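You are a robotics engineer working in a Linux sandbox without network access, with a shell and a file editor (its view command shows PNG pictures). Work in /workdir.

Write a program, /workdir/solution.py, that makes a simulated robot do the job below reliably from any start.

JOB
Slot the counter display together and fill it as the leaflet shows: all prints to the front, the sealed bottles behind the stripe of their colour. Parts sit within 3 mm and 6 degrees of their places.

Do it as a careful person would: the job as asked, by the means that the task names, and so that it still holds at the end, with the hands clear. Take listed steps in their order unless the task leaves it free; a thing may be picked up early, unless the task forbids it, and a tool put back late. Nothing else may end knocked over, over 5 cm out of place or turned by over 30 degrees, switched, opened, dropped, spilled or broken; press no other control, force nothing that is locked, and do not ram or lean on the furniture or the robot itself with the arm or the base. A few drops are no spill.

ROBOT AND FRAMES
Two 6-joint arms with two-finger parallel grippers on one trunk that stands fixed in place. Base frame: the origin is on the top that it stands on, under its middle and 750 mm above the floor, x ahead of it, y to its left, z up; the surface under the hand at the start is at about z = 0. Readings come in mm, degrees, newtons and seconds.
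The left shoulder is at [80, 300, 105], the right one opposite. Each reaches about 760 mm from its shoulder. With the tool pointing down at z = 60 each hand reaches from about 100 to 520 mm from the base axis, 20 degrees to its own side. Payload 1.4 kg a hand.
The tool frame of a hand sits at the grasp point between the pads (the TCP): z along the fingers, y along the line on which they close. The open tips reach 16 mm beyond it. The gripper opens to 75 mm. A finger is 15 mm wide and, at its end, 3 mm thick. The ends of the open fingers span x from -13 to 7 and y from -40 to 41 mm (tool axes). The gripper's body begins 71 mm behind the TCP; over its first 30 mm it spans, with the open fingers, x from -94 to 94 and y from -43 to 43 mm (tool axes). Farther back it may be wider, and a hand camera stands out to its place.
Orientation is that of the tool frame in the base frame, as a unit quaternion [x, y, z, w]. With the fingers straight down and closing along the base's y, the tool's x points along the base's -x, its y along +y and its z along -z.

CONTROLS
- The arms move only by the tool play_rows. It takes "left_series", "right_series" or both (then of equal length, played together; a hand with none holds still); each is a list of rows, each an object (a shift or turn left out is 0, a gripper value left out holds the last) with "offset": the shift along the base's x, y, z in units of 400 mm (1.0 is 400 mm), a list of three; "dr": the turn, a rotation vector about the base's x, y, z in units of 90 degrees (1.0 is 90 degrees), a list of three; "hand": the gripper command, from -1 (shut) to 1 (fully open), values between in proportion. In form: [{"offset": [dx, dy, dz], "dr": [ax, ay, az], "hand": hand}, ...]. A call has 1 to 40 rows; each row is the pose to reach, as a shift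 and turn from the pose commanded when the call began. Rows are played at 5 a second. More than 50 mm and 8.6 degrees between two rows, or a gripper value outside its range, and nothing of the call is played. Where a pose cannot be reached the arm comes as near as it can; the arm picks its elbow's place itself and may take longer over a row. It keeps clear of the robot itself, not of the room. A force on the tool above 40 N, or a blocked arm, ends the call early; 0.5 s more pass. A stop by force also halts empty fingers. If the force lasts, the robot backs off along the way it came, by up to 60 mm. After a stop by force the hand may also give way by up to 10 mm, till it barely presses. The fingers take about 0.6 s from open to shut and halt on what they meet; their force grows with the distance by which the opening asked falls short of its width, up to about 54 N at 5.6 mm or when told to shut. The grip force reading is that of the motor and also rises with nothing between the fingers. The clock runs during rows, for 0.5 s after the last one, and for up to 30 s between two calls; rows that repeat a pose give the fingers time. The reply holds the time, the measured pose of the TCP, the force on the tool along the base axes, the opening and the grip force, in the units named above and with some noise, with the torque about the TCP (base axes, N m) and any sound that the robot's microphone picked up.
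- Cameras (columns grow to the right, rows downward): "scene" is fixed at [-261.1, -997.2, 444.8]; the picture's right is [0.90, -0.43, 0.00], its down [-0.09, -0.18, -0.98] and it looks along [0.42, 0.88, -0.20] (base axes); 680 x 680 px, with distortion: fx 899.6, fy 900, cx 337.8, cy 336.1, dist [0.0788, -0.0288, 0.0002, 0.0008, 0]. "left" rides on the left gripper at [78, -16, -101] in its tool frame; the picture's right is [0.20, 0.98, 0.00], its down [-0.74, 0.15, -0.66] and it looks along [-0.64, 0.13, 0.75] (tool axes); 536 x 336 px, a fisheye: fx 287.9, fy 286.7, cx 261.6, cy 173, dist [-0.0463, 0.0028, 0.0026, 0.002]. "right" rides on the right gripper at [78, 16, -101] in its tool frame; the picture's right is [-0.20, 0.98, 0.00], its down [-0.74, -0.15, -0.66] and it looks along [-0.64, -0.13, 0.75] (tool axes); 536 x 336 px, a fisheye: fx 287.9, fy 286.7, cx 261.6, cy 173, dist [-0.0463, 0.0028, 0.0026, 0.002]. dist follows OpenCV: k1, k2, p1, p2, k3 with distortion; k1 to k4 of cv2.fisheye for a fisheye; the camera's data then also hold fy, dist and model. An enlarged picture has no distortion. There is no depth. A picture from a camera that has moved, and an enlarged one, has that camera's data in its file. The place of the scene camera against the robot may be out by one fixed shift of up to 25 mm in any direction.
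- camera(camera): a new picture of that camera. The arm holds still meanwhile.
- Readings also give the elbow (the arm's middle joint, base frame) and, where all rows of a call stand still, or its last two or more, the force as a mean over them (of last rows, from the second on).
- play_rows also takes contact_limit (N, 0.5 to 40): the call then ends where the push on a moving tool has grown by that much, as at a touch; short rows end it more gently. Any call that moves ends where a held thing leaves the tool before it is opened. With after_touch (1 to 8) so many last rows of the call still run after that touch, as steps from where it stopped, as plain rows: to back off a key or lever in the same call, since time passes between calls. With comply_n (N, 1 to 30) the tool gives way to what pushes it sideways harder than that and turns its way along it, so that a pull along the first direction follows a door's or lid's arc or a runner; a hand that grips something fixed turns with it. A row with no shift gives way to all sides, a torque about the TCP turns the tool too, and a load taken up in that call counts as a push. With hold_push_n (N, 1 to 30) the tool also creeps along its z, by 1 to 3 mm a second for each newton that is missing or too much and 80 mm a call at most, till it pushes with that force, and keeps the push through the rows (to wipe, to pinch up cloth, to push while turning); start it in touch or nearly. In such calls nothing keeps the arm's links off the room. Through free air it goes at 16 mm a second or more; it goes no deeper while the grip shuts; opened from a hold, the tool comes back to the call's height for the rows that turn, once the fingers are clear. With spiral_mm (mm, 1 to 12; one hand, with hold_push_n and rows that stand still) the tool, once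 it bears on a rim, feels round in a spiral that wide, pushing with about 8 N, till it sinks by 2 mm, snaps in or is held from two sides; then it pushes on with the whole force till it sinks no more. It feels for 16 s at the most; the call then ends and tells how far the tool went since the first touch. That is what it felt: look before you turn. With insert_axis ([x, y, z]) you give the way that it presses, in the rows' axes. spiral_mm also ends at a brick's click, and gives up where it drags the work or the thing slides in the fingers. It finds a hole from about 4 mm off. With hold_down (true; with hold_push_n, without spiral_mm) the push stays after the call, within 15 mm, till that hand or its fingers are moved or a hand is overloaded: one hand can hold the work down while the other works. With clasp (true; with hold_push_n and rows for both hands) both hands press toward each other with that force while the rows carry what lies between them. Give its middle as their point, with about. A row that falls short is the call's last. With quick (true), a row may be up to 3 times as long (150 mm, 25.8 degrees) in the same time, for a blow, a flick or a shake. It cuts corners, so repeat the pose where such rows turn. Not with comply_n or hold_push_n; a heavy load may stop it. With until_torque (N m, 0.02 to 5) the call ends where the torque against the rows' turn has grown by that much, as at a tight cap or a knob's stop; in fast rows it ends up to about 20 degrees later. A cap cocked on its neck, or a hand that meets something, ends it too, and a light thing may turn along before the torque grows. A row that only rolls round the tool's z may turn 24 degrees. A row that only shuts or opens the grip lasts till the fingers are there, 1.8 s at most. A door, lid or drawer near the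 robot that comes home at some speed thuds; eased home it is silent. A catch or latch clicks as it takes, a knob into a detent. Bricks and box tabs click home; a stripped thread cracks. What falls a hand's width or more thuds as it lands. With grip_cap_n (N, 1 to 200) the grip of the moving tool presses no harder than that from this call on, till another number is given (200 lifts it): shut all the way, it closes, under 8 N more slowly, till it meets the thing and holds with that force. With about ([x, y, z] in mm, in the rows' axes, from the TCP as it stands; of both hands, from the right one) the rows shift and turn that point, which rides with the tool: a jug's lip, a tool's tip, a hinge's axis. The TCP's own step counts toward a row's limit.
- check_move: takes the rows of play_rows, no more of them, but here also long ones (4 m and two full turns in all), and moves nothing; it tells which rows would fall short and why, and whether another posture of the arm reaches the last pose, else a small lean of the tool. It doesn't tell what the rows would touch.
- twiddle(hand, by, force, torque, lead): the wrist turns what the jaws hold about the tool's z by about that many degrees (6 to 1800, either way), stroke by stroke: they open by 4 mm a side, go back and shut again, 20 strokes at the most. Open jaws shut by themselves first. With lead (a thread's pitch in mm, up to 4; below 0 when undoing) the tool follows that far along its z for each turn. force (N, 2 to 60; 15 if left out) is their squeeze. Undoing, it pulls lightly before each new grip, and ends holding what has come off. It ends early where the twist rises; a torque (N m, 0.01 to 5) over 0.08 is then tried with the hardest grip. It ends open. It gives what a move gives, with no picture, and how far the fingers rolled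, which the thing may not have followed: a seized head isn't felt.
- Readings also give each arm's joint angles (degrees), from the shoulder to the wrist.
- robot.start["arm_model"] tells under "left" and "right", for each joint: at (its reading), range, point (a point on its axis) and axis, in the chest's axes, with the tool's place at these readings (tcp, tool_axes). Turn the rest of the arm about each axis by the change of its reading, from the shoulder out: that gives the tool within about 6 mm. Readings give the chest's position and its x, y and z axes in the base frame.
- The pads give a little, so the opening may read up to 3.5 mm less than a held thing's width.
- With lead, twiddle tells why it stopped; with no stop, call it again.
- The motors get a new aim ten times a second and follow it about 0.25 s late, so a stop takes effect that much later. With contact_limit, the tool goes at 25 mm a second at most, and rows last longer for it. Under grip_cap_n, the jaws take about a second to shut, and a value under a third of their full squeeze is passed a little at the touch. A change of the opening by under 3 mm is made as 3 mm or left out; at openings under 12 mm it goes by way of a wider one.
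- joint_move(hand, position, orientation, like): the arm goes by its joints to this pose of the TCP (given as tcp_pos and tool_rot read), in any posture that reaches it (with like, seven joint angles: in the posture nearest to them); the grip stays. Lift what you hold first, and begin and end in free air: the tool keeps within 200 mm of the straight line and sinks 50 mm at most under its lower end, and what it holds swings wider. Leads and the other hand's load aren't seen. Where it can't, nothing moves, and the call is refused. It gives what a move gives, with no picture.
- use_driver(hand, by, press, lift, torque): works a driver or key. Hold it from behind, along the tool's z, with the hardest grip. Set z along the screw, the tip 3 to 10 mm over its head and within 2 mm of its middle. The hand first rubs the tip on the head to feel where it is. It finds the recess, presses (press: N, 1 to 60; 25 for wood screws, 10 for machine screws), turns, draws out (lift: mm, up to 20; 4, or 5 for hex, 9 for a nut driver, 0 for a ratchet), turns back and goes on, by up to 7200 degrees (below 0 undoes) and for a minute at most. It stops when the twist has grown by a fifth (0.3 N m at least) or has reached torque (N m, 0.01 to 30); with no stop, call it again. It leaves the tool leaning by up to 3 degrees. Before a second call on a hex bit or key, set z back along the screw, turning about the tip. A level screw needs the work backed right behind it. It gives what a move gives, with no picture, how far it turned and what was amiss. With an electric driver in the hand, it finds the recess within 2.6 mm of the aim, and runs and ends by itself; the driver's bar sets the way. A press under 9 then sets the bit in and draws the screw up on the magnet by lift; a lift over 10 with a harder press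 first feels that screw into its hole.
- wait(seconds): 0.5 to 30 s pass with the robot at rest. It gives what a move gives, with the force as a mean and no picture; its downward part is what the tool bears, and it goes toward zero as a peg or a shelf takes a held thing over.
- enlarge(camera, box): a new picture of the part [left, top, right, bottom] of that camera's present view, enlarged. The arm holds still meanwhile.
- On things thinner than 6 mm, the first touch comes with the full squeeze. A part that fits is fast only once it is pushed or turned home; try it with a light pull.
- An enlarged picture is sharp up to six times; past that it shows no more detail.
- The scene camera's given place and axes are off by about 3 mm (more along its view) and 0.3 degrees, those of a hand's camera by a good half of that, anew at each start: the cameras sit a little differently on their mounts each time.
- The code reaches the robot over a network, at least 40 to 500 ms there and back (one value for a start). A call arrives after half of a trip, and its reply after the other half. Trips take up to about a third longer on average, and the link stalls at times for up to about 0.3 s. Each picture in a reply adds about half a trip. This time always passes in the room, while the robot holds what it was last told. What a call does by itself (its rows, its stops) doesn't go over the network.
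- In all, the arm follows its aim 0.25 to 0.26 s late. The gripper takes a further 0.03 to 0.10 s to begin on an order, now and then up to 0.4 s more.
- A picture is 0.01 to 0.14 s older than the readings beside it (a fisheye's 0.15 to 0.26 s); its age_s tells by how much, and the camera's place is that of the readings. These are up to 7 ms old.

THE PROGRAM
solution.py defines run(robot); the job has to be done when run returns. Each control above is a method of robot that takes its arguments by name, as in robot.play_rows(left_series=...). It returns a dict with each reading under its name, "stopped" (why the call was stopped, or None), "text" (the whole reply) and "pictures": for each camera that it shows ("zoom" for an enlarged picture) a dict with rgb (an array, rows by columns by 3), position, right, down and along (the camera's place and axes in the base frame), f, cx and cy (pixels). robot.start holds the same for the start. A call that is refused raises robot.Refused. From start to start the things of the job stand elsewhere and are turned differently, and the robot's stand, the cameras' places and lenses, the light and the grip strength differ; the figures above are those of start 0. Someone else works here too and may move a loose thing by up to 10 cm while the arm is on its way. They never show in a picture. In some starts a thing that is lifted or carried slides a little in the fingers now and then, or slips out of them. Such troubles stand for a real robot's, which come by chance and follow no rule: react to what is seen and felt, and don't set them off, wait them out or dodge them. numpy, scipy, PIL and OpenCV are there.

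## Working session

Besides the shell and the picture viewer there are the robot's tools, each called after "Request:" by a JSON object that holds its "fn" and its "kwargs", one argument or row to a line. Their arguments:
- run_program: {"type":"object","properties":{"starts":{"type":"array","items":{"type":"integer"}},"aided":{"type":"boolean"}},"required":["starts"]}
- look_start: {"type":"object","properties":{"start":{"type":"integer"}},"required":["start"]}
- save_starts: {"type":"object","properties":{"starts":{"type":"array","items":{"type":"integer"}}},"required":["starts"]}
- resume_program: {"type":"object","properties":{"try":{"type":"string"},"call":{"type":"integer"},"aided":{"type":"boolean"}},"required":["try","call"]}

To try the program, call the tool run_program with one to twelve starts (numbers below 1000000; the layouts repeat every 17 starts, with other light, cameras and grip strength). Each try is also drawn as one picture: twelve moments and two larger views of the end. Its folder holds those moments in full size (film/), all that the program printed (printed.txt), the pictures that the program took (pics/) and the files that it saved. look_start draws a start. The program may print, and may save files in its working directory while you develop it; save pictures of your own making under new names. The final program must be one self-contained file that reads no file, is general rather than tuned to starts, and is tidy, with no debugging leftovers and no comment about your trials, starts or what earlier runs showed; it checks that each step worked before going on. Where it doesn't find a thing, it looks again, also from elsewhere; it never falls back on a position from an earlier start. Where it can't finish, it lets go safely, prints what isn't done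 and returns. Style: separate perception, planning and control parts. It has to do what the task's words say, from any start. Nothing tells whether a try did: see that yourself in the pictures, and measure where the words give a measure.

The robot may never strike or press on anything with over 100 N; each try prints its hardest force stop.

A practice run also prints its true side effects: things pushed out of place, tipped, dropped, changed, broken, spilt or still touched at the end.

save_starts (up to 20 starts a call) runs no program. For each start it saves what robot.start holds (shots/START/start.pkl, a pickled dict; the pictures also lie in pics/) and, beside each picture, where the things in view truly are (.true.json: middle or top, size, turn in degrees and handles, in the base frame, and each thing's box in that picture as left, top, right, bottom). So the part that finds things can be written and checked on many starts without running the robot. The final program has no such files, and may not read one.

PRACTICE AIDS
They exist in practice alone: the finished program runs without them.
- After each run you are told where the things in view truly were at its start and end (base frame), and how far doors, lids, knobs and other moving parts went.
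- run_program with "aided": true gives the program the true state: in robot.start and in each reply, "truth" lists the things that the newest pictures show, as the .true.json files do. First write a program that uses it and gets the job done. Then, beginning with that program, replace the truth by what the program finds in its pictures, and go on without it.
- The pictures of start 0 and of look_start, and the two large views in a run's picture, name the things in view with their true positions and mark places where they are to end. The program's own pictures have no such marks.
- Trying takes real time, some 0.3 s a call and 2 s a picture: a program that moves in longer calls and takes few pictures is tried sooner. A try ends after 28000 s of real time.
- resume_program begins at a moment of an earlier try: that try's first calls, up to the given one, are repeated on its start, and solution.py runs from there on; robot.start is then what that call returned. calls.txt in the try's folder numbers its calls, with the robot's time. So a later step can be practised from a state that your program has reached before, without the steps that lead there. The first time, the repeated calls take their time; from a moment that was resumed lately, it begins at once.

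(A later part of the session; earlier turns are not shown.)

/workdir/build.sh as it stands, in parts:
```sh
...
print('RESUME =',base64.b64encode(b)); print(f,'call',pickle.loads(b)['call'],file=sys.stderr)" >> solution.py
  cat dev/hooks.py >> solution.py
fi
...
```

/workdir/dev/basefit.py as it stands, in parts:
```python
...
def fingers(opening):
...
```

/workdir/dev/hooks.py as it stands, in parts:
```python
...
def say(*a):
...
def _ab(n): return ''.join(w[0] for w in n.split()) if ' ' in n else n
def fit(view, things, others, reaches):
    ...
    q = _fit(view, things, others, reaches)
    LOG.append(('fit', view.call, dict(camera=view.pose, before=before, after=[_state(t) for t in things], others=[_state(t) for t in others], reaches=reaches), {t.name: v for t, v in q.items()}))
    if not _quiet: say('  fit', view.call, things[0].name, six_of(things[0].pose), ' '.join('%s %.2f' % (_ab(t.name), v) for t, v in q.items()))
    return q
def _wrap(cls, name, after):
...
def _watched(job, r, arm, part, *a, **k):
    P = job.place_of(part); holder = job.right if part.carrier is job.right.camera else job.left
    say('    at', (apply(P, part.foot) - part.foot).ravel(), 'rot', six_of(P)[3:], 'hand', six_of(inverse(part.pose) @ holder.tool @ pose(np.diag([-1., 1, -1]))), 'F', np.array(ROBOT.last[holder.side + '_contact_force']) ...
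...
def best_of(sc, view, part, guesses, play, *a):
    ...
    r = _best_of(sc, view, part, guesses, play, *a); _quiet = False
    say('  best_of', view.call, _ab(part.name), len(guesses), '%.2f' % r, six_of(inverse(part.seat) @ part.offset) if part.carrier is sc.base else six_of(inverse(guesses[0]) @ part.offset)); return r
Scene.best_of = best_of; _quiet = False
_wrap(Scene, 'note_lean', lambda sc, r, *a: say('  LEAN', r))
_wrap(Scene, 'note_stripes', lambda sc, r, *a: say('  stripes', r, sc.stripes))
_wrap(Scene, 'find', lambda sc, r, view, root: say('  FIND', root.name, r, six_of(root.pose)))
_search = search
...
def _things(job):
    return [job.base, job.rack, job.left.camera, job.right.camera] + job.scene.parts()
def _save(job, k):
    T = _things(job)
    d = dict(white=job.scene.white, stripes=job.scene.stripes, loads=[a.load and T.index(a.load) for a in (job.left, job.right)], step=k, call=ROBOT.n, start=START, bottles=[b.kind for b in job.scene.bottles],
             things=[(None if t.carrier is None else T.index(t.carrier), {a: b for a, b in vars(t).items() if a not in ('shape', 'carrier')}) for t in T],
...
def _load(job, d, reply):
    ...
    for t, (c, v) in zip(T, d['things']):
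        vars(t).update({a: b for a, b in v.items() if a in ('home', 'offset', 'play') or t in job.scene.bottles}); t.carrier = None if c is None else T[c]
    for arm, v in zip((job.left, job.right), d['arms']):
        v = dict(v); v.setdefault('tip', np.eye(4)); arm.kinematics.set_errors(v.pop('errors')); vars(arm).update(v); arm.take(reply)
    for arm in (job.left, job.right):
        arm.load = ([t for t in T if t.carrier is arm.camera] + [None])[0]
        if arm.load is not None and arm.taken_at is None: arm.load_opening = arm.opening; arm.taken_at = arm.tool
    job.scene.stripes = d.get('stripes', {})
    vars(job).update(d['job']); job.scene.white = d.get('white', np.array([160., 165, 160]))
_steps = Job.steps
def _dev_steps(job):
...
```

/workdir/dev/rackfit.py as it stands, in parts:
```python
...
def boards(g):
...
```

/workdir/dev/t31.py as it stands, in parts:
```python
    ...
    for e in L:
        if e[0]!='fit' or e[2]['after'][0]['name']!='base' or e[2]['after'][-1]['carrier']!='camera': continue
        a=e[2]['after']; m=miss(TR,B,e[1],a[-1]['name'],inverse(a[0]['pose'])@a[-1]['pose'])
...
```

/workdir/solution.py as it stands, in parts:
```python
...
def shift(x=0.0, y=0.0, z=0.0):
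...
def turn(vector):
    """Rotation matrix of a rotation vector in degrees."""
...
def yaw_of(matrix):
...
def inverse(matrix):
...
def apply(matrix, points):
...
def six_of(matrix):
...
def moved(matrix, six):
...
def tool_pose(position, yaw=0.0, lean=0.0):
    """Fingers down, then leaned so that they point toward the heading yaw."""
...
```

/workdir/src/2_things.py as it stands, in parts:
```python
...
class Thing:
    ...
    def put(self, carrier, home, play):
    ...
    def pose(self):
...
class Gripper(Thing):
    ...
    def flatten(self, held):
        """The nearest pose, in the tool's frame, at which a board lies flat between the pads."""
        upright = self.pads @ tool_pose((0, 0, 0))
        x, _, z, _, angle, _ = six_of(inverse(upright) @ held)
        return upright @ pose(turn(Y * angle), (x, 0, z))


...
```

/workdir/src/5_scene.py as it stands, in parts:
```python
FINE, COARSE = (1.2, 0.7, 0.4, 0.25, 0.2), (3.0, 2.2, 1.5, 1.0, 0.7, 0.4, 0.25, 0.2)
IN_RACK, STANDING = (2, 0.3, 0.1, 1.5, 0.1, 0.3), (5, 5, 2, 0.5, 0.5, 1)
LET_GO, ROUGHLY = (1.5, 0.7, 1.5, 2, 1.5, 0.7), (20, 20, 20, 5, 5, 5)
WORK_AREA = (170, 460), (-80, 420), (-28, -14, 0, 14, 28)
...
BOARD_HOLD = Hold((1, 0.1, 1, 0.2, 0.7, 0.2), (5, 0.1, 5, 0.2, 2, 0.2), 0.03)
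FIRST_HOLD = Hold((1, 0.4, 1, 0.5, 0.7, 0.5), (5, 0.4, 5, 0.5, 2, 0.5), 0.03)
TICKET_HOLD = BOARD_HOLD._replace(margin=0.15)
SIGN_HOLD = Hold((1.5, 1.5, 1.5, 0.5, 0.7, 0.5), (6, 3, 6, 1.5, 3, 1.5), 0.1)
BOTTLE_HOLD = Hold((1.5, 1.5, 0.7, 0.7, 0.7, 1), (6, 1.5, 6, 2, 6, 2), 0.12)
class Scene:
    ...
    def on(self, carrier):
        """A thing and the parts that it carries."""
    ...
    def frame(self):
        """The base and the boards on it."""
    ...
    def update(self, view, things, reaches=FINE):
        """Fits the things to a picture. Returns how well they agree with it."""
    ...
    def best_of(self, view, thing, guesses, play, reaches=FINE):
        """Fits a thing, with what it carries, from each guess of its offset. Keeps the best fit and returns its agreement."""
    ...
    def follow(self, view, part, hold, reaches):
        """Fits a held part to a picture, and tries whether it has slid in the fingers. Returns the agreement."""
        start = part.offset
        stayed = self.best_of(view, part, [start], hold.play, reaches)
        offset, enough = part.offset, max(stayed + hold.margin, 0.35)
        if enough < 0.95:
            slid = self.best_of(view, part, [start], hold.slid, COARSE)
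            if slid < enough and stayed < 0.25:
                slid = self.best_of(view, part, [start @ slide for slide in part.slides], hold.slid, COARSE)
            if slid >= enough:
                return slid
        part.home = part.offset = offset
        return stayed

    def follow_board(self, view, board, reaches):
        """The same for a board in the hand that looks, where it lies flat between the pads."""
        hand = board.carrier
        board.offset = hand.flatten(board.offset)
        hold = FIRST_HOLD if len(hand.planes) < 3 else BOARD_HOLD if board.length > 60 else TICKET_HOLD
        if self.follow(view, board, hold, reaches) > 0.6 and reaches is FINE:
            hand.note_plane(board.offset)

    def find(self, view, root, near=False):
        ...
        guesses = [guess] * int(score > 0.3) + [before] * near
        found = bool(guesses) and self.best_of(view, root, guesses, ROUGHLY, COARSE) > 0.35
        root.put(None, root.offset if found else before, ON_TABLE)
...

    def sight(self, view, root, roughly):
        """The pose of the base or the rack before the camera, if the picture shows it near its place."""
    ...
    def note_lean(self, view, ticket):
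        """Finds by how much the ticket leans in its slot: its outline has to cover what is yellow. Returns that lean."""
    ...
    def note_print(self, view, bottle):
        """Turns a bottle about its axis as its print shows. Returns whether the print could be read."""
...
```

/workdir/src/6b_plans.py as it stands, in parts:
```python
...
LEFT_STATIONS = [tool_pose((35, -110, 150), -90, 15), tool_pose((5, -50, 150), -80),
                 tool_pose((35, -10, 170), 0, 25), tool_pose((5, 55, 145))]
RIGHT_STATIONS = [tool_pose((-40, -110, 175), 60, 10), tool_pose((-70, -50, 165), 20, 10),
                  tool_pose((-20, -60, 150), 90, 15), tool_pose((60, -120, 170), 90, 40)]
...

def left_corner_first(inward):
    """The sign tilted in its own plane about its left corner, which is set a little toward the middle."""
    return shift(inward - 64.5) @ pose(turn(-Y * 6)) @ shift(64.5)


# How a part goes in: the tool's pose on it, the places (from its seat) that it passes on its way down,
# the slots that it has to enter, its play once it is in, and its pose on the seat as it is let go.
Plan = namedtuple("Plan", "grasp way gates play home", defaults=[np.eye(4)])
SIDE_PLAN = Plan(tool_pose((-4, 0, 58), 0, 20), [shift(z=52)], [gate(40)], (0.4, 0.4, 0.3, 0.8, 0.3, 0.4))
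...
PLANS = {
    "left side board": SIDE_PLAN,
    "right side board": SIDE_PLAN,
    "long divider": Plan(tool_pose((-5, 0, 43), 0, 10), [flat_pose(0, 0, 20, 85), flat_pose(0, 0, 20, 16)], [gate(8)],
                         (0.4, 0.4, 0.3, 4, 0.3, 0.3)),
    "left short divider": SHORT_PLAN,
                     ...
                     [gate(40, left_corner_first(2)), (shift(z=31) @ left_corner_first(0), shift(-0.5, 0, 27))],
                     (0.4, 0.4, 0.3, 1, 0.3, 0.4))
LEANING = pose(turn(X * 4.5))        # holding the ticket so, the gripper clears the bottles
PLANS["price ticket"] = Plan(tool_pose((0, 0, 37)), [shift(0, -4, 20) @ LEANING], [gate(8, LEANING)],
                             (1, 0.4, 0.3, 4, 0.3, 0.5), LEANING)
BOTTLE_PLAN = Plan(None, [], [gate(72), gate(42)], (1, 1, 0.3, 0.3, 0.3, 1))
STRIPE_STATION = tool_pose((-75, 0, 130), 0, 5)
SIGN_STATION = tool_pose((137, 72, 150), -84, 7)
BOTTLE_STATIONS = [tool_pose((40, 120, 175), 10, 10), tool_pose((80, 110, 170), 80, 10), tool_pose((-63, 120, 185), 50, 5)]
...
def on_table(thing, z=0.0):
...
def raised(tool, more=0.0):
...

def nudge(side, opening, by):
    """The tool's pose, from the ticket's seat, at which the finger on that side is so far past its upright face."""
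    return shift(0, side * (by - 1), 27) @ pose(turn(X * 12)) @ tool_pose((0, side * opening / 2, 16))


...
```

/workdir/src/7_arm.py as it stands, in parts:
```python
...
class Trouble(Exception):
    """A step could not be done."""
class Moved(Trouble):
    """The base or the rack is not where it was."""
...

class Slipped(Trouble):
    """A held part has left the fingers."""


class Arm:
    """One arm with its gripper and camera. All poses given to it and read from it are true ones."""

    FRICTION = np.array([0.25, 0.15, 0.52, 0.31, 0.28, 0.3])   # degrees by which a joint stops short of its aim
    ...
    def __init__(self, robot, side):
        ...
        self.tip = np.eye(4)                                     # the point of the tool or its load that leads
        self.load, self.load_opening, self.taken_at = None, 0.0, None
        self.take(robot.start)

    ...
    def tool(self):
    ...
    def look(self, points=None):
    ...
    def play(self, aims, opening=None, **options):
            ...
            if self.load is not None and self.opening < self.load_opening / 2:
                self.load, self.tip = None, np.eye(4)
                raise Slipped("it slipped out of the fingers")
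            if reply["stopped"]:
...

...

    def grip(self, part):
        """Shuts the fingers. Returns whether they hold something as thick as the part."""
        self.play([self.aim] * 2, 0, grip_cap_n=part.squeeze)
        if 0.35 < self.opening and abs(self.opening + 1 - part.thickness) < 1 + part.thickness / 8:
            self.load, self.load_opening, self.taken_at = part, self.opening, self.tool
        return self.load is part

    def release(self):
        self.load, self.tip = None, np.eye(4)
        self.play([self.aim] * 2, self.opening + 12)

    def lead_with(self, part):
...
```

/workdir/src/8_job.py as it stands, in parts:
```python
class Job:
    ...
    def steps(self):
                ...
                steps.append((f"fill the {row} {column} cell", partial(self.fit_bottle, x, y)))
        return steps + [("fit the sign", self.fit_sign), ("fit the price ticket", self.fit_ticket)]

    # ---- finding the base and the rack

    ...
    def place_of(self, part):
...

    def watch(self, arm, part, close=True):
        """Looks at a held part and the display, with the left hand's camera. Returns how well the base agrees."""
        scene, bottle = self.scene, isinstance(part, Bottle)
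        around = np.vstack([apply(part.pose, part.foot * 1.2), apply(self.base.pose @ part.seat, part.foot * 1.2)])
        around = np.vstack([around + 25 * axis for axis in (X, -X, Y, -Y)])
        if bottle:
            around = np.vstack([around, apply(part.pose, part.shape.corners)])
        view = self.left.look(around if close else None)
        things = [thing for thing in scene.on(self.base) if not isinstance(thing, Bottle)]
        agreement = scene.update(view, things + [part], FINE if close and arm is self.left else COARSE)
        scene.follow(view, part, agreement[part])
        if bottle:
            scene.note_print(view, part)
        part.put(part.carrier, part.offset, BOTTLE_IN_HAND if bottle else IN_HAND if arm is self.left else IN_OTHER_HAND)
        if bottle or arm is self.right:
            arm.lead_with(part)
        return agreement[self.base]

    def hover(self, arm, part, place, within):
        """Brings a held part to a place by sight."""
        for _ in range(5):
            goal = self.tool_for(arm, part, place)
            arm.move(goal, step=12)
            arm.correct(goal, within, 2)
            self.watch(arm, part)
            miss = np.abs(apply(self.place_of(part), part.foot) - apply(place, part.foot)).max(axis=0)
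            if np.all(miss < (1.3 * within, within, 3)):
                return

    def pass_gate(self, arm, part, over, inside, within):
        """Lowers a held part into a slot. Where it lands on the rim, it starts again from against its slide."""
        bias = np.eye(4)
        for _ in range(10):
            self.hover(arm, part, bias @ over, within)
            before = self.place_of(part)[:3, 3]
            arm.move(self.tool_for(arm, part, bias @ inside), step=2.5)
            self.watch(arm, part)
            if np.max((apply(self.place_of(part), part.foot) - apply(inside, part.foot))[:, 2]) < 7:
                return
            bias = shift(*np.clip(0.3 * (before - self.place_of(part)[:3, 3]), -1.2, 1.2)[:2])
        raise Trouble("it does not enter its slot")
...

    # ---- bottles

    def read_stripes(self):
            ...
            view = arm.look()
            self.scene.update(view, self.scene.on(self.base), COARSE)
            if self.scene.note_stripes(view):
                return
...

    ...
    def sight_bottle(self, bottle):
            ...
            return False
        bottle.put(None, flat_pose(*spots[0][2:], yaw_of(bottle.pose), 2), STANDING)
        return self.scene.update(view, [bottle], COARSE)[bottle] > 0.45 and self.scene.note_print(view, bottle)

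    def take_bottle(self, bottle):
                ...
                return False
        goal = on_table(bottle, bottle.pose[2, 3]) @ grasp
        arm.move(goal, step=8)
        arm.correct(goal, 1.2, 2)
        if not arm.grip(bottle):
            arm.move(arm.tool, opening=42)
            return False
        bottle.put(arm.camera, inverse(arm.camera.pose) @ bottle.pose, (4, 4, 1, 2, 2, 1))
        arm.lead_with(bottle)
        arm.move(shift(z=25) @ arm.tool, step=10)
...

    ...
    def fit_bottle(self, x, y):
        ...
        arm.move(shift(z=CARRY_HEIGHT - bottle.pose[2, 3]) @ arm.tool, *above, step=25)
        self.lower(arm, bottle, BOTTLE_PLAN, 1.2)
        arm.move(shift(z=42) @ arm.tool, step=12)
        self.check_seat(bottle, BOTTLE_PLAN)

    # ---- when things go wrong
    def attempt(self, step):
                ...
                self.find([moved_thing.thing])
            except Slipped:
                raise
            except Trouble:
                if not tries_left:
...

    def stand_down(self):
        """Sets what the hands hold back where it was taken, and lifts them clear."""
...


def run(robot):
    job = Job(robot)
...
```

```bash
cd /workdir && python3 - <<'E'
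def sub(f,a,b):
    s=open(f).read(); assert s.count(a)==1,(f,a,s.count(a)); open(f,'w').write(s.replace(a,b))
f='src/2_things.py'
sub(f,'''        upright = self.pads @ tool_pose((0, 0, 0))
        x, _, z, _, angle, _ = six_of(inverse(upright) @ held)
        return upright @ pose(turn(Y * angle), (x, 0, z))
''','''        held = inverse(self.pads) @ held
        squared = turn(np.degrees(np.cross(held[:3, 1], Y * np.sign(held[1, 1])))) @ held[:3, :3]
        return self.pads @ pose(squared, held[:3, 3] * (1, 0, 1))
''')
f='src/5_scene.py'
sub(f,'''        """Fits a held part to a picture, and tries whether it has slid in the fingers. Returns the agreement."""
        start = part.offset
        stayed = self.best_of(view, part, [start], hold.play, reaches)
        offset, enough = part.offset, max(stayed + hold.margin, 0.35)
        if enough < 0.95:
            slid = self.best_of(view, part, [start], hold.slid, COARSE)
            if slid < enough and stayed < 0.25:
                slid = self.best_of(view, part, [start @ slide for slide in part.slides], hold.slid, COARSE)
            if slid >= enough:
                return slid
        part.home = part.offset = offset
        return stayed
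''','''        """Fits a held part to a picture, and tries whether it has slid in the fingers. Returns the agreement."""
        start = part.offset
        stayed = self.best_of(view, part, [start], part.play, reaches)
        offset, enough = part.offset, max(stayed + hold.margin, 0.35)
        slid = self.best_of(view, part, [start], hold.slid, COARSE) if enough < 0.95 else 0
        if slid < enough and stayed < 0.25:
            slid = self.best_of(view, part, [start @ slide for slide in part.slides], hold.slid, COARSE)
        part.put(part.carrier, offset if slid < enough else part.offset, hold.play)
        return stayed if slid < enough else slid
''')
sub(f,'''        board.offset = hand.flatten(board.offset)
        hold = FIRST_HOLD if len(hand.planes) < 3 else BOARD_HOLD if board.length > 60 else TICKET_HOLD
''','''        hold = FIRST_HOLD if len(hand.planes) < 3 else BOARD_HOLD if board.length > 60 else TICKET_HOLD
        board.put(hand, hand.flatten(board.offset), hold.play)
''')
sub(f,"ROUGHLY, COARSE) > 0.35","ROUGHLY, COARSE) > 0.42")

f='src/6b_plans.py'
sub(f,'''def left_corner_first(inward):
    """The sign tilted in its own plane about its left corner, which is set a little toward the middle."""
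    return shift(inward - 64.5) @ pose(turn(-Y * 6)) @ shift(64.5)
''','''def left_corner_first(inward):
    """The sign tilted in its own plane about its left corner, which is set a little toward the middle.

    It leans back a little, so that it clears the side boards.
    """
    return shift(inward - 64.5) @ pose(turn(-X) @ turn(-Y * 6)) @ shift(64.5)
''')
sub(f,'''# the slots that it has to enter, its play once it is in, and its pose on the seat as it is let go.
Plan = namedtuple("Plan", "grasp way gates play home", defaults=[np.eye(4)])''','''# the slots that it has to enter, its play once it is in, the tool's way off it, how closely it is aimed,
# and its pose on the seat as it is let go.
Plan = namedtuple("Plan", "grasp way gates play away within home", defaults=[shift(z=30), 0.8, np.eye(4)])''')
sub(f,'''                     (0.4, 0.4, 0.3, 1, 0.3, 0.4))''','''                     (0.4, 0.4, 0.3, 1, 0.3, 0.4), shift(0, -60, 20))''')
sub(f,"(1, 0.4, 0.3, 4, 0.3, 0.5), LEANING)","(1, 0.4, 0.3, 4, 0.3, 0.5), home=LEANING)")
sub(f,"(1, 1, 0.3, 0.3, 0.3, 1))","(1, 1, 0.3, 0.3, 0.3, 1), shift(z=42), 1.2)")
sub(f,"SIGN_STATION = tool_pose((137, 72, 150), -84, 7)","SIGN_STATIONS = [tool_pose((137, 150, 150), -84, 36), tool_pose((137, 72, 150), -84, 7)]")
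sub(f,'''def nudge(side, opening, by):
    """The tool's pose, from the ticket's seat, at which the finger on that side is so far past its upright face."""
    return shift(0, side * (by - 1), 27) @ pose(turn(X * 12)) @ tool_pose((0, side * opening / 2, 16))
''','''def astride_ticket(back):
    """The tool's pose, from the ticket's seat, with the fingertips on both sides of its top and so far behind it."""
    return shift(0, back, 29) @ pose(turn(X * 9)) @ tool_pose((0, 0, 13))
''')

f='src/7_arm.py'
sub(f,'''class Slipped(Trouble):
    """A held part has left the fingers."""
''','''class Slipped(Trouble):
    """A held part has left the fingers."""


class Stuck(Trouble):
    """A step cannot be started again."""
''')
sub(f,'''        self.load, self.load_opening, self.taken_at = None, 0.0, None
''','''        self.load, self.load_opening = None, 0.0
''')
sub(f,'''                self.load, self.tip = None, np.eye(4)
                raise Slipped''','''                self.load.put(*self.taken_from)
                self.load, self.tip = None, np.eye(4)
                raise Slipped''')
sub(f,'''    def grip(self, part):
        """Shuts the fingers. Returns whether they hold something as thick as the part."""
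        self.play([self.aim] * 2, 0, grip_cap_n=part.squeeze)
        if 0.35 < self.opening and abs(self.opening + 1 - part.thickness) < 1 + part.thickness / 8:
            self.load, self.load_opening, self.taken_at = part, self.opening, self.tool
        return self.load is part

    def release(self):
        self.load, self.tip = None, np.eye(4)
        self.play([self.aim] * 2, self.opening + 12)
''','''    def set_fingers(self, opening, **options):
        self.play([self.aim] * 2, opening, **options)

    def grip(self, part):
        """Shuts the fingers on a part. Returns whether they hold something of its thickness; if not, they open again."""
        opening = self.opening
        self.set_fingers(0, grip_cap_n=part.squeeze)
        if self.opening < 0.35 or abs(self.opening + 1 - part.thickness) > 1 + part.thickness / 8:
            self.set_fingers(opening)
            return False
        self.load, self.load_opening = part, self.opening
        self.taken_at, self.taken_from = self.tool, (part.carrier, part.offset, part.play)
        held = inverse(self.tool) @ part.pose
        part.put(self.hand, self.hand.flatten(held) if isinstance(part, Board) else held, JUST_TAKEN)
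        return True

    def release(self):
        self.load, self.tip = None, np.eye(4)
        self.set_fingers(self.load_opening + 12)
''')
sub(f,'''        self.load, self.load_opening = None, 0.0
''','''        self.load, self.load_opening = None, 0.0
        self.taken_at = self.taken_from = None                   # where the tool and its load were at the grip
''')
f='src/5_scene.py'
sub(f,"LET_GO, ROUGHLY = (1.5, 0.7, 1.5, 2, 1.5, 0.7), (20, 20, 20, 5, 5, 5)","JUST_TAKEN, LET_GO, ROUGHLY = (4, 4, 1, 2, 2, 1), (1.5, 0.7, 1.5, 2, 1.5, 0.7), (20, 20, 20, 5, 5, 5)")

f='src/8_job.py'
s=open(f).read()
a=s.index('    def watch(self'); b=s.index('    # ---- bottles')
s=s[:a]+'''    def watch(self, arm, part, close=True):
        """Looks at a held part and the display, with the left hand's camera. Returns how well the display agrees."""
        scene, bottle = self.scene, isinstance(part, Bottle)
        around = np.vstack([apply(part.pose, part.foot * 1.2), apply(self.base.pose @ part.seat, part.foot * 1.2)])
        around = np.vstack([around + 25 * axis for axis in (X, -X, Y, -Y)])
        if bottle:
            around = np.vstack([around, apply(part.pose, part.shape.corners)])
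        view = self.left.look(around if close else None)
        reaches = FINE if close and arm is self.left else COARSE
        agreement = scene.update(view, scene.frame(), reaches)
        if bottle:
            scene.follow(view, part, BOTTLE_HOLD, reaches)
            scene.note_print(view, part)
            arm.lead_with(part)
        elif arm is self.right:
            scene.follow(view, part, SIGN_HOLD, reaches)
            arm.lead_with(part)
        else:
            scene.follow_board(view, part, reaches)
        return agreement

    def hover(self, arm, part, place, within):
        """Brings a held part to a place by sight."""
        for _ in range(5):
            goal = self.tool_for(arm, part, place)
            arm.move(goal, step=12)
            arm.correct(goal, within, 2)
            self.watch(arm, part)
            miss = np.abs(apply(self.place_of(part), part.foot) - apply(place, part.foot)).max(axis=0)
            if np.all(miss < (1.3 * within, within, 3)):
                return

    def pass_gate(self, arm, part, over, inside, within):
        """Lowers a held part into a slot. Where it lands on the rim, it starts again from against its slide."""
        bias = np.eye(4)
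        for _ in range(6):
            self.hover(arm, part, bias @ over, within)
            before = self.place_of(part)[:3, 3]
            arm.move(self.tool_for(arm, part, bias @ inside), step=2.5)
            self.watch(arm, part)
            if np.max((apply(self.place_of(part), part.foot) - apply(inside, part.foot))[:, 2]) < 7:
                return
            bias = shift(*np.clip(0.3 * (before - self.place_of(part)[:3, 3]), -1.2, 1.2)[:2])
        arm.move(shift(z=15) @ arm.tool, step=8)
        raise Trouble("it does not enter its slot")

    def lower(self, arm, part, plan):
        """Brings a held part down into its seat. Returns its place there, also where it drops the last of the way."""
        if self.watch(arm, part, close=False) < 0.2 and self.watch(arm, part, close=False) < 0.2:
            raise Moved(self.base)
        for place in plan.way:
            self.hover(arm, part, place, 2.0)
        self.pass_gate(arm, part, *plan.gates[0], plan.within)
        try:
            for over, inside in plan.gates[1:]:
                self.pass_gate(arm, part, over, inside, plan.within)
            for press in (5, 8, 11):
                arm.move(self.tool_for(arm, part, shift(z=-press) @ plan.home), step=5)
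                self.watch(arm, part)
                if apply(self.place_of(part), part.foot)[:, 2].max() < 2:
                    break
            arm.move(self.tool_for(arm, part, shift(z=-1) @ plan.home))
        except Slipped:
            return shift(z=4)
        return self.place_of(part)

    def sits(self, part, plan):
        """Looks whether a part that was let go sits in its place."""
        for points in (None, apply(part.pose, 1.2 * part.shape.corners)):
            view = self.left.look(points)
            self.scene.update(view, [thing for thing in self.scene.frame() if thing is not part])
            self.scene.best_of(view, part, [part.seat @ plan.home, part.offset], LET_GO)
            if np.abs(apply(self.place_of(part), part.foot) - part.foot).max() < 3.5:
                part.home, part.play = part.seat, np.array(plan.play, float)
                return True
        return False

    def put_in(self, arm, part, plan):
        """Puts a held part into its seat. Where it is then seen not to sit, it is taken again."""
        grasp = inverse(part.offset)
        for tries_left in (2, 1, 0):
            place = self.lower(arm, part, plan)
            arm.release()
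            part.put(self.base, part.seat @ place, LET_GO)
            arm.move(plan.away @ arm.tool, step=12)
            if self.sits(part, plan):
                return
            if not tries_left or not self.grasp(arm, part, part.pose @ grasp):
                raise Stuck("it does not sit in its place")
            arm.move(shift(z=plan.gates[0][0][2, 3] - self.place_of(part)[2, 3]) @ arm.tool, step=7)

    def grasp(self, arm, part, goal):
        """Goes the last of the way to a part and grips it. Returns whether it is held; if not, the hand goes back."""
        before = arm.tool
        arm.move(goal, step=8)
        arm.correct(goal, 1.2, 2)
        if not arm.grip(part):
            arm.move(before, step=12)
        return arm.load is part

    # ---- boards

    def pick(self, arm, board, approach):
        """Takes a board by its faces and draws it up out of the rack."""
        def goal():
            return on_table(board, board.pose[2, 3]) @ PLANS[board.name].grasp

        arm.move(approach @ goal(), opening=24)
        if self.scene.update(arm.look(), self.scene.on(self.rack), COARSE) < 0.3:
            raise Moved(self.rack)
        near = moved(goal(), 0.2 * six_of(approach))
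        arm.move(near, step=20)
        arm.correct(near, 1.5)
        self.scene.update(arm.look(), self.scene.on(self.rack))
        held = goal()
        if not self.grasp(arm, board, held):
            arm.move(approach @ held, step=12)
            raise Trouble("the fingers missed it")
        arm.move(shift(z=28) @ held, step=7)

    def fit_board(self, board):
        arm, plan = self.left, PLANS[board.name]
        if arm.load is None:
            arm.move(raised(arm.tool), raised(on_table(board) @ plan.grasp), opening=24)
            self.pick(arm, board, shift(z=55))
            arm.move(shift(0, 30, 70) @ arm.tool)
        start = self.tool_for(arm, board, plan.way[0])
        lift = shift(z=max(100 - self.place_of(board)[2, 3], 0))
        arm.move(lift @ arm.tool, shift(z=100 - plan.way[0][2, 3]) @ start, shift(z=6) @ start)
        self.put_in(arm, board, plan)

    def take_sign(self):
        arm = self.right
        self.left.move(raised(self.left.tool), on_table(self.base) @ LEFT_STATIONS[-1])
        self.calibrate(arm, [on_table(self.rack) @ station for station in RIGHT_STATIONS], known=(self.base, self.rack))
        self.pick(arm, self.boards["sign"], shift(y=-60))
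        arm.move(shift(0, -150, 5) @ arm.tool, step=20)

    def fit_sign(self):
        """The right hand brings the sign. The left one watches from behind: first all of it, then its left corner."""
        arm, sign, plan = self.right, self.boards["sign"], PLANS["sign"]
        if arm.load is None:
            raise Stuck("it is no longer in the hand")
        far, near = (on_table(self.base) @ station for station in SIGN_STATIONS)
        self.left.move(raised(self.left.tool), shift(z=25) @ far, far, opening=2)
        if self.scene.update(self.left.look(), self.scene.frame(), COARSE) < 0.2:
            raise Moved(self.base)
        waiting, start = arm.tool, shift(10, 0, 10) @ self.tool_for(arm, sign, plan.way[0])
        arm.move(shift(0, -200, 5) @ start, start, step=25)
        try:
            for play in ((8, 8, 8, 2, 2, 2), (4, 4, 4, 1.5, 1.5, 1.5)):
                sign.play = np.array(play, float)
                self.watch(arm, sign, close=False)
                arm.move(self.tool_for(arm, sign, shift(0, 4, 2) @ plan.way[0]), step=12)
            self.left.move(near)
            self.put_in(arm, sign, plan)
        except Trouble:
            arm.move(shift(z=start[2, 3] - arm.tool[2, 3]) @ arm.tool, start, shift(0, -200, 5) @ start, waiting, step=15)
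            raise
        arm.move(shift(30, -330, 30) @ arm.tool, step=25)
        self.left.move(*(on_table(self.base) @ tool_pose((x, y, 175), -90) for x, y in ((135, 130), (-100, 130), (-100, -60))))

    def right_ticket(self):
        """The ticket has play enough to lean. Where it does, the fingers close loosely about its top to stand it up."""
        arm, ticket, back = self.left, self.boards["price ticket"], 0.0
        for tried in range(6):
            view = arm.look(apply(self.base.pose @ ticket.seat, ticket.shape.corners * (2.5, 40, 1)))
            self.scene.update(view, [thing for thing in self.scene.frame() if thing is not ticket])
            lean = self.scene.note_lean(view, ticket)
            if -6 < lean < 3:
                arm.move(shift(-40, 0, 100) @ arm.tool)
                return
            back += np.sign(lean) * (tried > 0)
            goal = self.base.pose @ ticket.seat @ astride_ticket(back) @ inverse(arm.hand.pads)
            arm.move(shift(z=12) @ goal, goal, step=5, opening=20)
            arm.correct(goal, 0.7, 2)
            for opening in (4.2, 20):
                arm.set_fingers(opening)
            arm.move(shift(z=25) @ goal, step=8)
        raise Trouble("it leans")

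'''+s[b:]
s=s.replace('''        return steps + [("fit the sign", self.fit_sign), ("fit the price ticket", self.fit_ticket)]''','''        return steps + [("fit the sign", self.fit_sign),
                        ("fit the price ticket", partial(self.fit_board, self.boards["price ticket"])),
                        ("stand the price ticket upright", self.right_ticket)]''')
s=s.replace('''        goal = on_table(bottle, bottle.pose[2, 3]) @ grasp
        arm.move(goal, step=8)
        arm.correct(goal, 1.2, 2)
        if not arm.grip(bottle):
            arm.move(arm.tool, opening=42)
            return False
        bottle.put(arm.camera, inverse(arm.camera.pose) @ bottle.pose, (4, 4, 1, 2, 2, 1))
''','''        if not self.grasp(arm, bottle, on_table(bottle, bottle.pose[2, 3]) @ grasp):
            return False
''')
s=s.replace('''        self.lower(arm, bottle, BOTTLE_PLAN, 1.2)
        arm.move(shift(z=42) @ arm.tool, step=12)
        self.check_seat(bottle, BOTTLE_PLAN)
''','''        self.put_in(arm, bottle, BOTTLE_PLAN)
''')
s=s.replace("yaw_of(bottle.pose), 2), STANDING)","yaw_of(bottle.pose), 3), STANDING)")
s=s.replace("bottle], COARSE)[bottle] > 0.45","bottle], COARSE) > 0.45")
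s=s.replace("self.scene.update(view, self.scene.on(self.base), COARSE)\n            if self.scene.note_stripes","self.scene.update(view, self.scene.frame(), COARSE)\n            if self.scene.note_stripes")
s=s.replace('''            except Slipped:
                raise
            except Trouble:''','''            except Stuck:
                raise
            except Trouble:''')
a=s.index('    def stand_down'); b=s.index('def run(robot)')
s=s[:a]+'''    def put_back(self, arm):
        """Sets what a hand holds back where it was taken, feeling for its slot."""
        over = shift(z=25) @ arm.taken_at
        height = max(arm.tool[2, 3] + 20, over[2, 3] + (125 if arm is self.left else 5))
        arm.move(*(shift(z=height - tool[2, 3]) @ tool for tool in (arm.tool, over)), step=20)
        for aside in (0, 1.5, -1.5, 3, -3):
            arm.move(over @ shift(y=aside), step=20)
            arm.correct(over @ shift(y=aside), 0.8, 3)
            arm.move(arm.taken_at @ shift(y=aside), step=4)
            if arm.tool[2, 3] < arm.taken_at[2, 3] + 9:
                break
        arm.release()
        arm.move((shift(z=60) if arm is self.left else shift(0, -150, 20)) @ arm.tool, step=15)

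    def stand_down(self):
        """Empties the hands and lifts them clear."""
        for arm in (self.left, self.right):
            try:
                if arm.load is not None:
                    self.put_back(arm)
                arm.move(raised(arm.tool))
            except Trouble as trouble:
                print(f"Could not empty the {arm.side} hand: {trouble}.")


'''+s[b:]
open(f,'w').write(s)

# hooks
f='dev/hooks.py'
s=open(f).read()
s=s.replace("{t.name: v for t, v in q.items()}))","q))").replace("' '.join('%s %.2f' % (_ab(t.name), v) for t, v in q.items()))","len(things), '%.2f' % q)")
s=s.replace("job.right.camera else","job.right.hand else").replace("job.left.camera, job.right.camera","job.left.hand, job.right.hand").replace("t.carrier is arm.camera","t.carrier is arm.hand")
s=s.replace("lambda sc, r, view, root: say('  FIND', root.name, r,","lambda sc, r, view, root, near=False: say('  FIND', 'near' * near, root.name, r,")
s=s.replace("'%.2f' % r, six_of(inverse(part.seat) @ part.offset) if part.carrier is sc.base else","'%.2f' % r, 'play %g' % play[0], six_of(inverse(part.seat) @ part.offset) if part.carrier is sc.base else")
s=s.replace("if a in ('home', 'offset', 'play') or t in","if a in ('home', 'offset', 'play', 'planes') or t in")
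s=s.replace("    for arm in (job.left, job.right):\n        arm.load =","    for arm in (job.left, job.right):\n        if 'new' not in d:\n            for t in T:\n                if t.carrier is arm.hand: t.home = t.offset = inverse(arm.tool) @ arm.camera @ t.offset\n        arm.taken_from = (job.rack, job.boards['sign'].in_rack, IN_RACK)\n        arm.load =")
s=s.replace("d = dict(white=","d = dict(new=1, white=")
s=s.replace("_wrap(Scene, 'note_lean'","_wrap(Gripper, 'note_plane', lambda h, r, *a: say('    plane', np.array(h.planes[-1])[[1, 3, 5]].round(2).tolist(), np.median(h.planes, 0)[[1, 3, 5]].round(2).tolist()))\n_wrap(Job, 'sits', lambda job, r, part, *a: say('  SITS', _ab(part.name), r))\n_wrap(Scene, 'note_lean'")
open(f,'w').write(s)
E
sed -i "s/\['carrier'\]!='camera'/['carrier'] not in ('camera','gripper')/" dev/t31.py; grep -n "camera" src/8_job.py src/5_scene.py; ./build.sh None 021_start2 13; python3 -m pyflakes solution.py 2>/dev/null | head
```

```text
src/8_job.py:56:                    sightings.append(Sighting(arm.angles, arm.read_camera, root, seen))
src/8_job.py:59:                    view.pose = arm.camera
src/8_job.py:76:        """Looks at a held part and the display, with the left hand's camera. Returns how well the display agrees."""
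src/5_scene.py:91:        """The pose of the base or the rack before the camera, if the picture shows it near its place."""runs/021_start2/ck13.pkl call 422
```

Request:
{"fn": "resume_program", "kwargs": {
  "try": "021_start2",
  "call": 422,
  "aided": true
}}

```text
start 2: the program ran to its end; ended at 821 s after 88 calls; force stops 0; side effects: none; picture: runs/022_start2/film.png
truly, at the start (base frame, mm): price ticket middle [234.0, 90.0, 24.0], turned -90.0 degrees; short divider middle [266.0, 90.0, 33.0], turned -90.0 degrees; short divider middle [300.0, 90.0, 33.0], turned -90.0 degrees; long divider middle [335.0, 90.0, 33.0], turned -90.0 degrees; striped front board middle [369.0, 90.0, 34.0], turned -90.0 degrees; sloped side board middle [403.0, 90.0, 51.0], turned -90.0 degrees; sloped side board middle [437.0, 90.0, 51.0], turned -90.0 degrees; tall sign board middle [474.0, 90.0, 101.0], turned -90.0 degrees; sealed lemon spray middle [355.0, 531.0, 64.0], turned 8.0 degrees; sealed mint spray middle [225.0, 512.0, 64.0], turned 58.0 degrees; sealed rose spray middle [300.0, 457.0, 64.0], turned 108.0 degrees; sealed lemon spray middle [234.0, 447.0, 64.0], turned 158.0 degrees; sealed mint spray middle [459.0, 425.0, 60.0], turned 144.0 degrees; sealed rose spray middle [290.0, 522.0, 64.0], turned -102.0 degrees; dust cap middle [395.0, -198.0, 112.0], turned 40.0 degrees; black spray button middle [395.0, -198.0, 113.0], slid to -0.0 (shut 0.0, open 6.0)
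truly, at the end (base frame, mm): price ticket middle [223.0, 291.0, 28.0], turned -90.0 degrees; short divider middle [292.0, 268.0, 37.0], turned -1.0 degrees; short divider middle [292.0, 312.0, 37.0], turned 0.0 degrees; long divider middle [292.0, 290.0, 37.0], turned -90.0 degrees; striped front board middle [247.0, 290.0, 38.0], turned -90.0 degrees; sloped side board middle [293.0, 358.0, 55.0], turned 0.0 degrees; sloped side board middle [293.0, 222.0, 55.0], turned 0.0 degrees; tall sign board middle [339.0, 290.0, 105.0], turned -90.0 degrees; sealed lemon spray middle [314.0, 333.0, 80.0], turned -1.0 degrees; sealed mint spray middle [314.0, 288.0, 80.0], turned -1.0 degrees; sealed rose spray middle [269.0, 245.0, 80.0], turned 5.0 degrees; sealed lemon spray middle [270.0, 335.0, 80.0], turned 179.0 degrees; sealed mint spray middle [269.0, 290.0, 80.0], turned 180.0 degrees; sealed rose spray middle [313.0, 244.0, 80.0], turned -179.0 degrees; display base middle [283.0, 290.0, 26.0], turned -90.0 degrees; drip tray middle [475.0, -210.0, 9.0], turned 0.0 degrees
truly, parts that move: black spray button slides from 0 (shut) to 6 (open) mm: -0 at the start, -0 to -0 on the way, -0 at the end
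The display is put together and filled.
```

```bash
cd /workdir; cut -c1-200 runs/022_start2/trace.txt | grep -v "^  move" | head -150; python3 dev/ev.py 022_start2 423 520 "" | cut -c1-200 | tail -32
```

```text
STEP 14 fit the sign call 422 t 676.8
  fit 424 base [292.2 293.6   0.3   0.5   0.   -0.4] 7 0.53
  fit 426 base [292.2 293.7   0.4   0.5   0.   -0.4] 7 0.55
  best_of 426 sign 1 0.71 play 8 [-0.6 -0.1 -0.4  0.4 -0.5 -0.2]
  best_of 426 sign 1 0.72 play 6 [-0.4 -0.1 -0.5  0.3 -1.1 -0.2]
    at [ 2.5 20.1 61.   2.5 19.  64.2] rot [-0.9 -1.4 -0.5] hand [ 42.5   1.4 161.4 103.9   0.7 146.9] F [-3.1 -4.  -2.1]
  fit 428 base [291.8 293.4   0.5   0.6   0.1  -0.5] 7 0.54
  best_of 428 sign 1 0.57 play 4 [-1.4 -1.5 -1.2  0.4 -0.2  1.6]
  best_of 428 sign 1 0.55 play 6 [-2.9 -1.4 -1.8  0.3 -0.9  1.5]
    at [ 3.6 14.4 45.3  3.5 17.  49.7] rot [-0.9 -1.9  1.2] hand [ 44.5   2.8 162.4 103.3  -0.2 145.5] F [4.9 5.6 1.6]
  fit 431 base [293.9 292.5   1.1   0.4  -0.1  -0.2] 7 0.68
  best_of 431 sign 1 0.22 play 1.5 [ 0.4  1.2  0.2 -0.1 -0.   0.1]
  best_of 431 sign 1 0.23 play 6 [ 1.5  1.4  0.6 -0.3 -0.7 -0.2]
  best_of 431 sign 10 0.77 play 6 [ 8.6  1.7 -1.6  0.1 -1.1 -1.5]
    at [13.3 16.  45.4 13.1 11.7 51. ] rot [-1.6 -2.5 -1.9] hand [ 39.2   2.3 163.2 105.4   1.2 145.4] F [ 3.7  4.1 -0.1]
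  fit 435 base [294.3 292.4   1.4   0.4  -0.2  -0.1] 7 0.65
  best_of 435 sign 1 0.73 play 1.5 [-0.4  0.5  0.2 -0.  -0.3  0.1]
  best_of 435 sign 1 0.72 play 6 [-0.3  0.4  0.1 -0.2 -0.6  0.1]
    at [ 1.6 12.1 50.9  1.6 12.  53.3] rot [-0.8 -1.1 -0. ] hand [ 40.5   1.6 162.8 105.8   1.1 145. ] F [2.1 4.2 2.2]
  fit 439 base [294.3 292.4   1.4   0.4  -0.2  -0.2] 7 0.68
  best_of 439 sign 1 0.69 play 1.5 [ 0.6  0.8  0.7 -0.1 -0.3  0. ]
  best_of 439 sign 1 0.64 play 6 [-1.2  1.   1.6 -0.7 -0.5  0.1]
    at [-0.5 14.1 60.7 -0.5 14.1 61.3] rot [-0.1 -0.3 -0. ] hand [ 40.8   0.6 161.9 106.2   1.  144.8] F [-5.2 -7.  -5.1]
  fit 442 base [294.2 292.4   1.3   0.4  -0.2  -0.2] 7 0.63
  best_of 442 sign 1 0.70 play 1.5 [-0.9 -0.6 -0.3 -0.  -0.  -0.2]
  best_of 442 sign 1 0.70 play 6 [-0.9 -0.6 -0.4 -0.  -0.  -0.2]
    at [ 0.3  5.1 50.4 -0.3  4.8 63.1] rot [-0.8 -5.6 -0.2] hand [ 41.8   1.2 162.3 106.3   1.1 144.9] F [3.1 2.1 2. ]
  fit 446 base [294.2 292.4   1.2   0.5  -0.2  -0.2] 7 0.61
  best_of 446 sign 1 0.68 play 1.5 [ 0.5  1.1 -0.1  0.  -0.1  0. ]
  best_of 446 sign 1 0.69 play 6 [ 0.8  0.9 -0.5 -0.1 -0.2  0.1]
    at [ 5.9 -0.2 42.9  5.  -0.1 57.6] rot [-1.3 -6.5 -0. ] hand [ 41.5   0.2 162.3 106.4   1.1 144.8] F [-4.7 -7.  -3.8]
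  fit 450 base [294.2 292.5   1.2   0.5  -0.2  -0.2] 7 0.60
  best_of 450 sign 1 0.69 play 1.5 [-0.3 -1.   0.1 -0.1  0.  -0. ]
  best_of 450 sign 1 0.69 play 6 [-0.2 -1.  -0.1 -0.2 -0.1 -0. ]
    at [ 2.8 -0.6 41.9  2.  -0.5 55.7] rot [-1.2 -6.2 -0. ] hand [ 41.7   1.  162.2 106.4   1.  144.8] F [3.6 5.  2.1]
  fit 452 base [294.1 292.4   1.2   0.4  -0.1  -0.1] 7 0.63
  best_of 452 sign 1 0.72 play 1.5 [ 0.2  0.2 -0.5  0.1 -0.   0. ]
  best_of 452 sign 1 0.72 play 6 [ 0.7 -0.2 -1.9 -0.1 -0.2  0.1]
    at [ 1.3  0.7 26.   0.5  0.9 39.7] rot [-1.  -6.1  0.1] hand [ 41.7   1.1 162.6 106.4   1.1 144.7] F [5.6 6.4 2.6]
  GATE sign 47 calls 10
  fit 456 base [294.1 292.4   1.3   0.4  -0.1  -0.1] 7 0.63
  best_of 456 sign 1 0.72 play 1.5 [-0.3  0.3 -0.2 -0.1 -0.1 -0. ]
  best_of 456 sign 1 0.70 play 6 [-0.2  0.1 -0.6 -0.2 -0.3 -0. ]
    at [ 0.5  0.2 26.8 -0.4  0.3 41.2] rot [-1.4 -6.4 -0. ] hand [ 42.3   0.6 162.7 106.5   1.1 144.7] F [ 2.6  1.5 -0.5]
  fit 460 base [294.2 292.5   1.3   0.4  -0.1  -0.1] 7 0.63
  best_of 460 sign 1 0.72 play 1.5 [ 0.5 -0.   0.3 -0.1 -0.   0.1]
  best_of 460 sign 1 0.72 play 6 [ 0.7 -0.1 -0.1 -0.2 -0.1  0.1]
    at [ 0.1  0.1 32.1 -0.5  0.7 45.3] rot [-0.9 -5.9  0.2] hand [ 41.8   0.4 162.4 106.6   1.  144.7] F [-2.4 -4.1 -3.2]
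  fit 462 base [294.1 292.6   1.3   0.4  -0.1  -0.1] 7 0.61
  best_of 462 sign 1 0.70 play 1.5 [-0.2 -0.3 -0.4  0.   0.1 -0. ]
  best_of 462 sign 1 0.70 play 6 [ 0.2 -0.5 -1.1 -0.   0.   0.1]
    at [-1.1  0.3 28.  -1.1  0.1 28.4] rot [ 0.5 -0.2 -0.1] hand [ 41.6   0.8 162.9 106.4   1.  144.8] F [4.5 6.  1. ]
  GATE sign 37 calls 10
  fit 464 base [294.3 292.7   1.4   0.5  -0.1  -0.1] 7 0.63
  best_of 464 sign 1 0.80 play 1.5 [ 0.8  0.2  0.6 -0.1 -0.1  0.2]
  best_of 464 sign 1 0.80 play 6 [ 0.9  0.2  0.5 -0.2 -0.2  0.2]
    at [-1.  -0.2  1.1 -1.   0.3  0.6] rot [0.1 0.2 0.2] hand [ 41.1   0.2 162.2 106.5   0.7 144.7] F [0.3 0.9 2.7]
  fit 468 base [293.8 292.8   1.2   0.4  -0.1  -0.2] 7 0.73
  best_of 468 sign 2 0.82 play 1.5 [-1.7  0.8  1.4  0.  -0.1 -0.2]
  SITS sign True
STEP 15 fit the price ticket call 470 t 761.6
  fit 473 rack [353.7  86.8   1.6  -1.    0.1   0. ] 2 0.72
  fit 476 rack [352.8  85.4   1.8  -1.1   0.1  -0.2] 2 0.69
  grip 478 l 1.1 [ 0.7 -0.4  2.1]
  fit 482 base [292.9 290.4  -0.5   0.5   0.6   0.1] 8 0.77
  best_of 482 pt 1 0.79 play 1 [ 0.2 -0.   0.   0.1 -0.   0. ]
  best_of 482 pt 1 0.81 play 5 [ 0.4  0.  -0.3  0.  -0.3  0. ]
    at [-2.9 -0.5 28.5 -2.9 -0.5 28.7] rot [ 5.8 -0.3 -0. ] hand [ 0.1  0.1 36.1 -0.1  1.1 -0. ] F [-0.3 -2.4  2.6]
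  fit 484 base [293.3 289.2   0.6   0.1   0.   -0.1] 8 0.88
  best_of 484 pt 1 0.29 play 1 [-0.2  0.1 -0.  -0.1 -0.1 -0. ]
  best_of 484 pt 1 0.54 play 5 [-1.  -0.2 -3.1 -0.  -0.1  0. ]
    at [-1.8 -2.9 18.2 -1.8 -2.7 18. ] rot [4.2 0.2 0.2] hand [ 1.2  0.2 39.2  0.   1.2 -0. ] F [-0.2  2.6  2.7]
  fit 487 base [293.4 289.5   1.3  -0.1  -0.4  -0. ] 8 0.90
  best_of 487 pt 1 0.15 play 1 [ 0.2 -0.1  0.   0.   0.   0.1]
  best_of 487 pt 1 0.47 play 5 [ 1.5  0.1  2.8 -0.  -0.5 -0.1]
    at [ 1.1  1.2 14.2  1.1  1.1 14.5] rot [ 4.3 -0.4 -0.2] hand [ 0.1 -0.2 36.4  0.   1.8  0.1] F [ 2.1 -2.1  0.3]
  fit 489 base [293.3 290.1   1.2  -0.   -0.4   0.1] 8 0.90
  best_of 489 pt 1 0.75 play 1 [-0.2 -0.1  0.1 -0.4  0.  -0.1]
  best_of 489 pt 1 0.81 play 5 [-0.7 -0.1  0.7 -0.3  0.4 -0.1]
    plane [0.06, 0.32, 0.07] [0.06, 0.32, 0.07]
    at [-0.8  0.2 13.  -0.8  0.2 12.8] rot [4.  0.2 0. ] hand [ 0.5 -0.1 35.7  0.3  1.4  0.1] F [ 1.  -1.6  1.5]
  fit 491 base [293.2 289.6   0.9   0.   -0.1   0. ] 8 0.90
  best_of 491 pt 1 0.31 play 1 [ 0. -0.  0.  0.  0.  0.]
  best_of 491 pt 1 0.31 play 5 [ 0. -0.  0.  0.  0.  0.]
    at [-0.5  0.6 -0.3 -0.5  0.5 -0.2] rot [ 4.6 -0.  -0.1] hand [ 0.5 -0.1 35.7  0.3  1.4  0.1] F [0.1 1.4 4.2]
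  GATE pt 8 calls 7
  fit 493 base [293.1 290.    0.5   0.1  -0.    0.1] 8 0.94
  best_of 493 pt 1 0.30 play 1 [-0. -0. -0.  0.  0. -0.]
  best_of 493 pt 1 0.31 play 5 [-0.  -0.  -0.1  0.   0.  -0. ]
    at [-0.5  0.5 -0.  -0.5  0.5  0. ] rot [ 4.7 -0.1  0. ] hand [ 0.5 -0.  35.7  0.3  1.4  0.1] F [-0.7 -0.8  6.7]
  fit 497 base [292.9 289.8  -0.6   0.4   0.5   0.1] 8 0.74
  best_of 497 pt 2 0.59 play 1.5 [-0.1 -0.3 -0.2  5.5 -0.1  0. ]
  SITS pt True
STEP 16 stand the price ticket upright call 497 t 799.2
  fit 498 base [293.4 289.2   0.5   0.1   0.2  -0.2] 8 0.89
  LEAN 7.5
  fit 504 base [292.9 289.5   0.3   0.3   0.5  -0.1] 8 0.80
  LEAN 8.5
  fit 509 base [293.1 289.7   0.3   0.2   0.5  -0.1] 8 0.79
  LEAN -5.0
END call 510 t 821.0 cpu 28.845859917
443 play open 2.2 | tsb7 344,300,151 y-90 t6
444 play open 2.2 | tsb7 341,295,147 y-90 t7
445 play open 2.2 | sd2 292,312,37 y0 t1; tsb7 341,295,153 y-90 t7
447 play open 2.2 | tsb7 340,297,154 y-90 t7
448 play open 2.2 | tsb7 340,297,155 y-90 t7
449 play open 2.2 | tsb7 340,297,151 y-90 t7
451 play open 2.2 | sd2 292,312,37 y0 t0; tsb7 341,299,135 y-90 t7
453 play open 2.2 | tsb7 341,299,138 y-90 t7
454 play open 2.2 | tsb7 341,299,135 y-90 t7
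455 play open 2.2 | tsb7 341,300,136 y-90 t7
457 play open 2.2 | tsb7 341,300,137 y-90 t7
458 play open 2.2 | tsb7 341,300,139 y-90 t6
459 play open 2.2 | tsb7 341,300,142 y-90 t6
461 play open 2.2 | tsb7 338,291,131 y-90 t1
463 play open 2.2 | tsb7 339,291,105 y-90 t0
465 play open 2.2 | tsb7 339,290,105 y-90 t0
466 play open 2.2 | tsb7 338,290,105 y-90 t0
467 play open 2.2 | tsb7 339,290,105 y-90 t0
478 play open 1.1 | pt0 234,90,24 y-90 t0
479 play open 1.1 | pt0 235,89,51 y-90 t0
480 play open 1.1 | pt0 236,117,122 y-90 t1
481 play open 1.1 | pt0 220,294,57 y-90 t6
483 play open 1.1 | pt0 218,291,50 y-90 t5
485 play open 1.1 | pt0 222,290,44 y-90 t5
486 play open 1.1 | pt0 221,290,43 y-90 t5
488 play open 1.1 | pt0 221,291,41 y-90 t5
490 play open 1.1 | pt0 221,291,28 y-90 t6
492 play open 1.1 | pt0 221,291,28 y-90 t5
495 play open 12.9 | pt0 220,291,28 y-90 t10
501 play open 4.1 | pt0 222,291,28 y-90 t2
502 play open 20.0 | pt0 220,291,28 y-90 t10
506 play open 4.1 | pt0 223,291,28 y-90 t3
```

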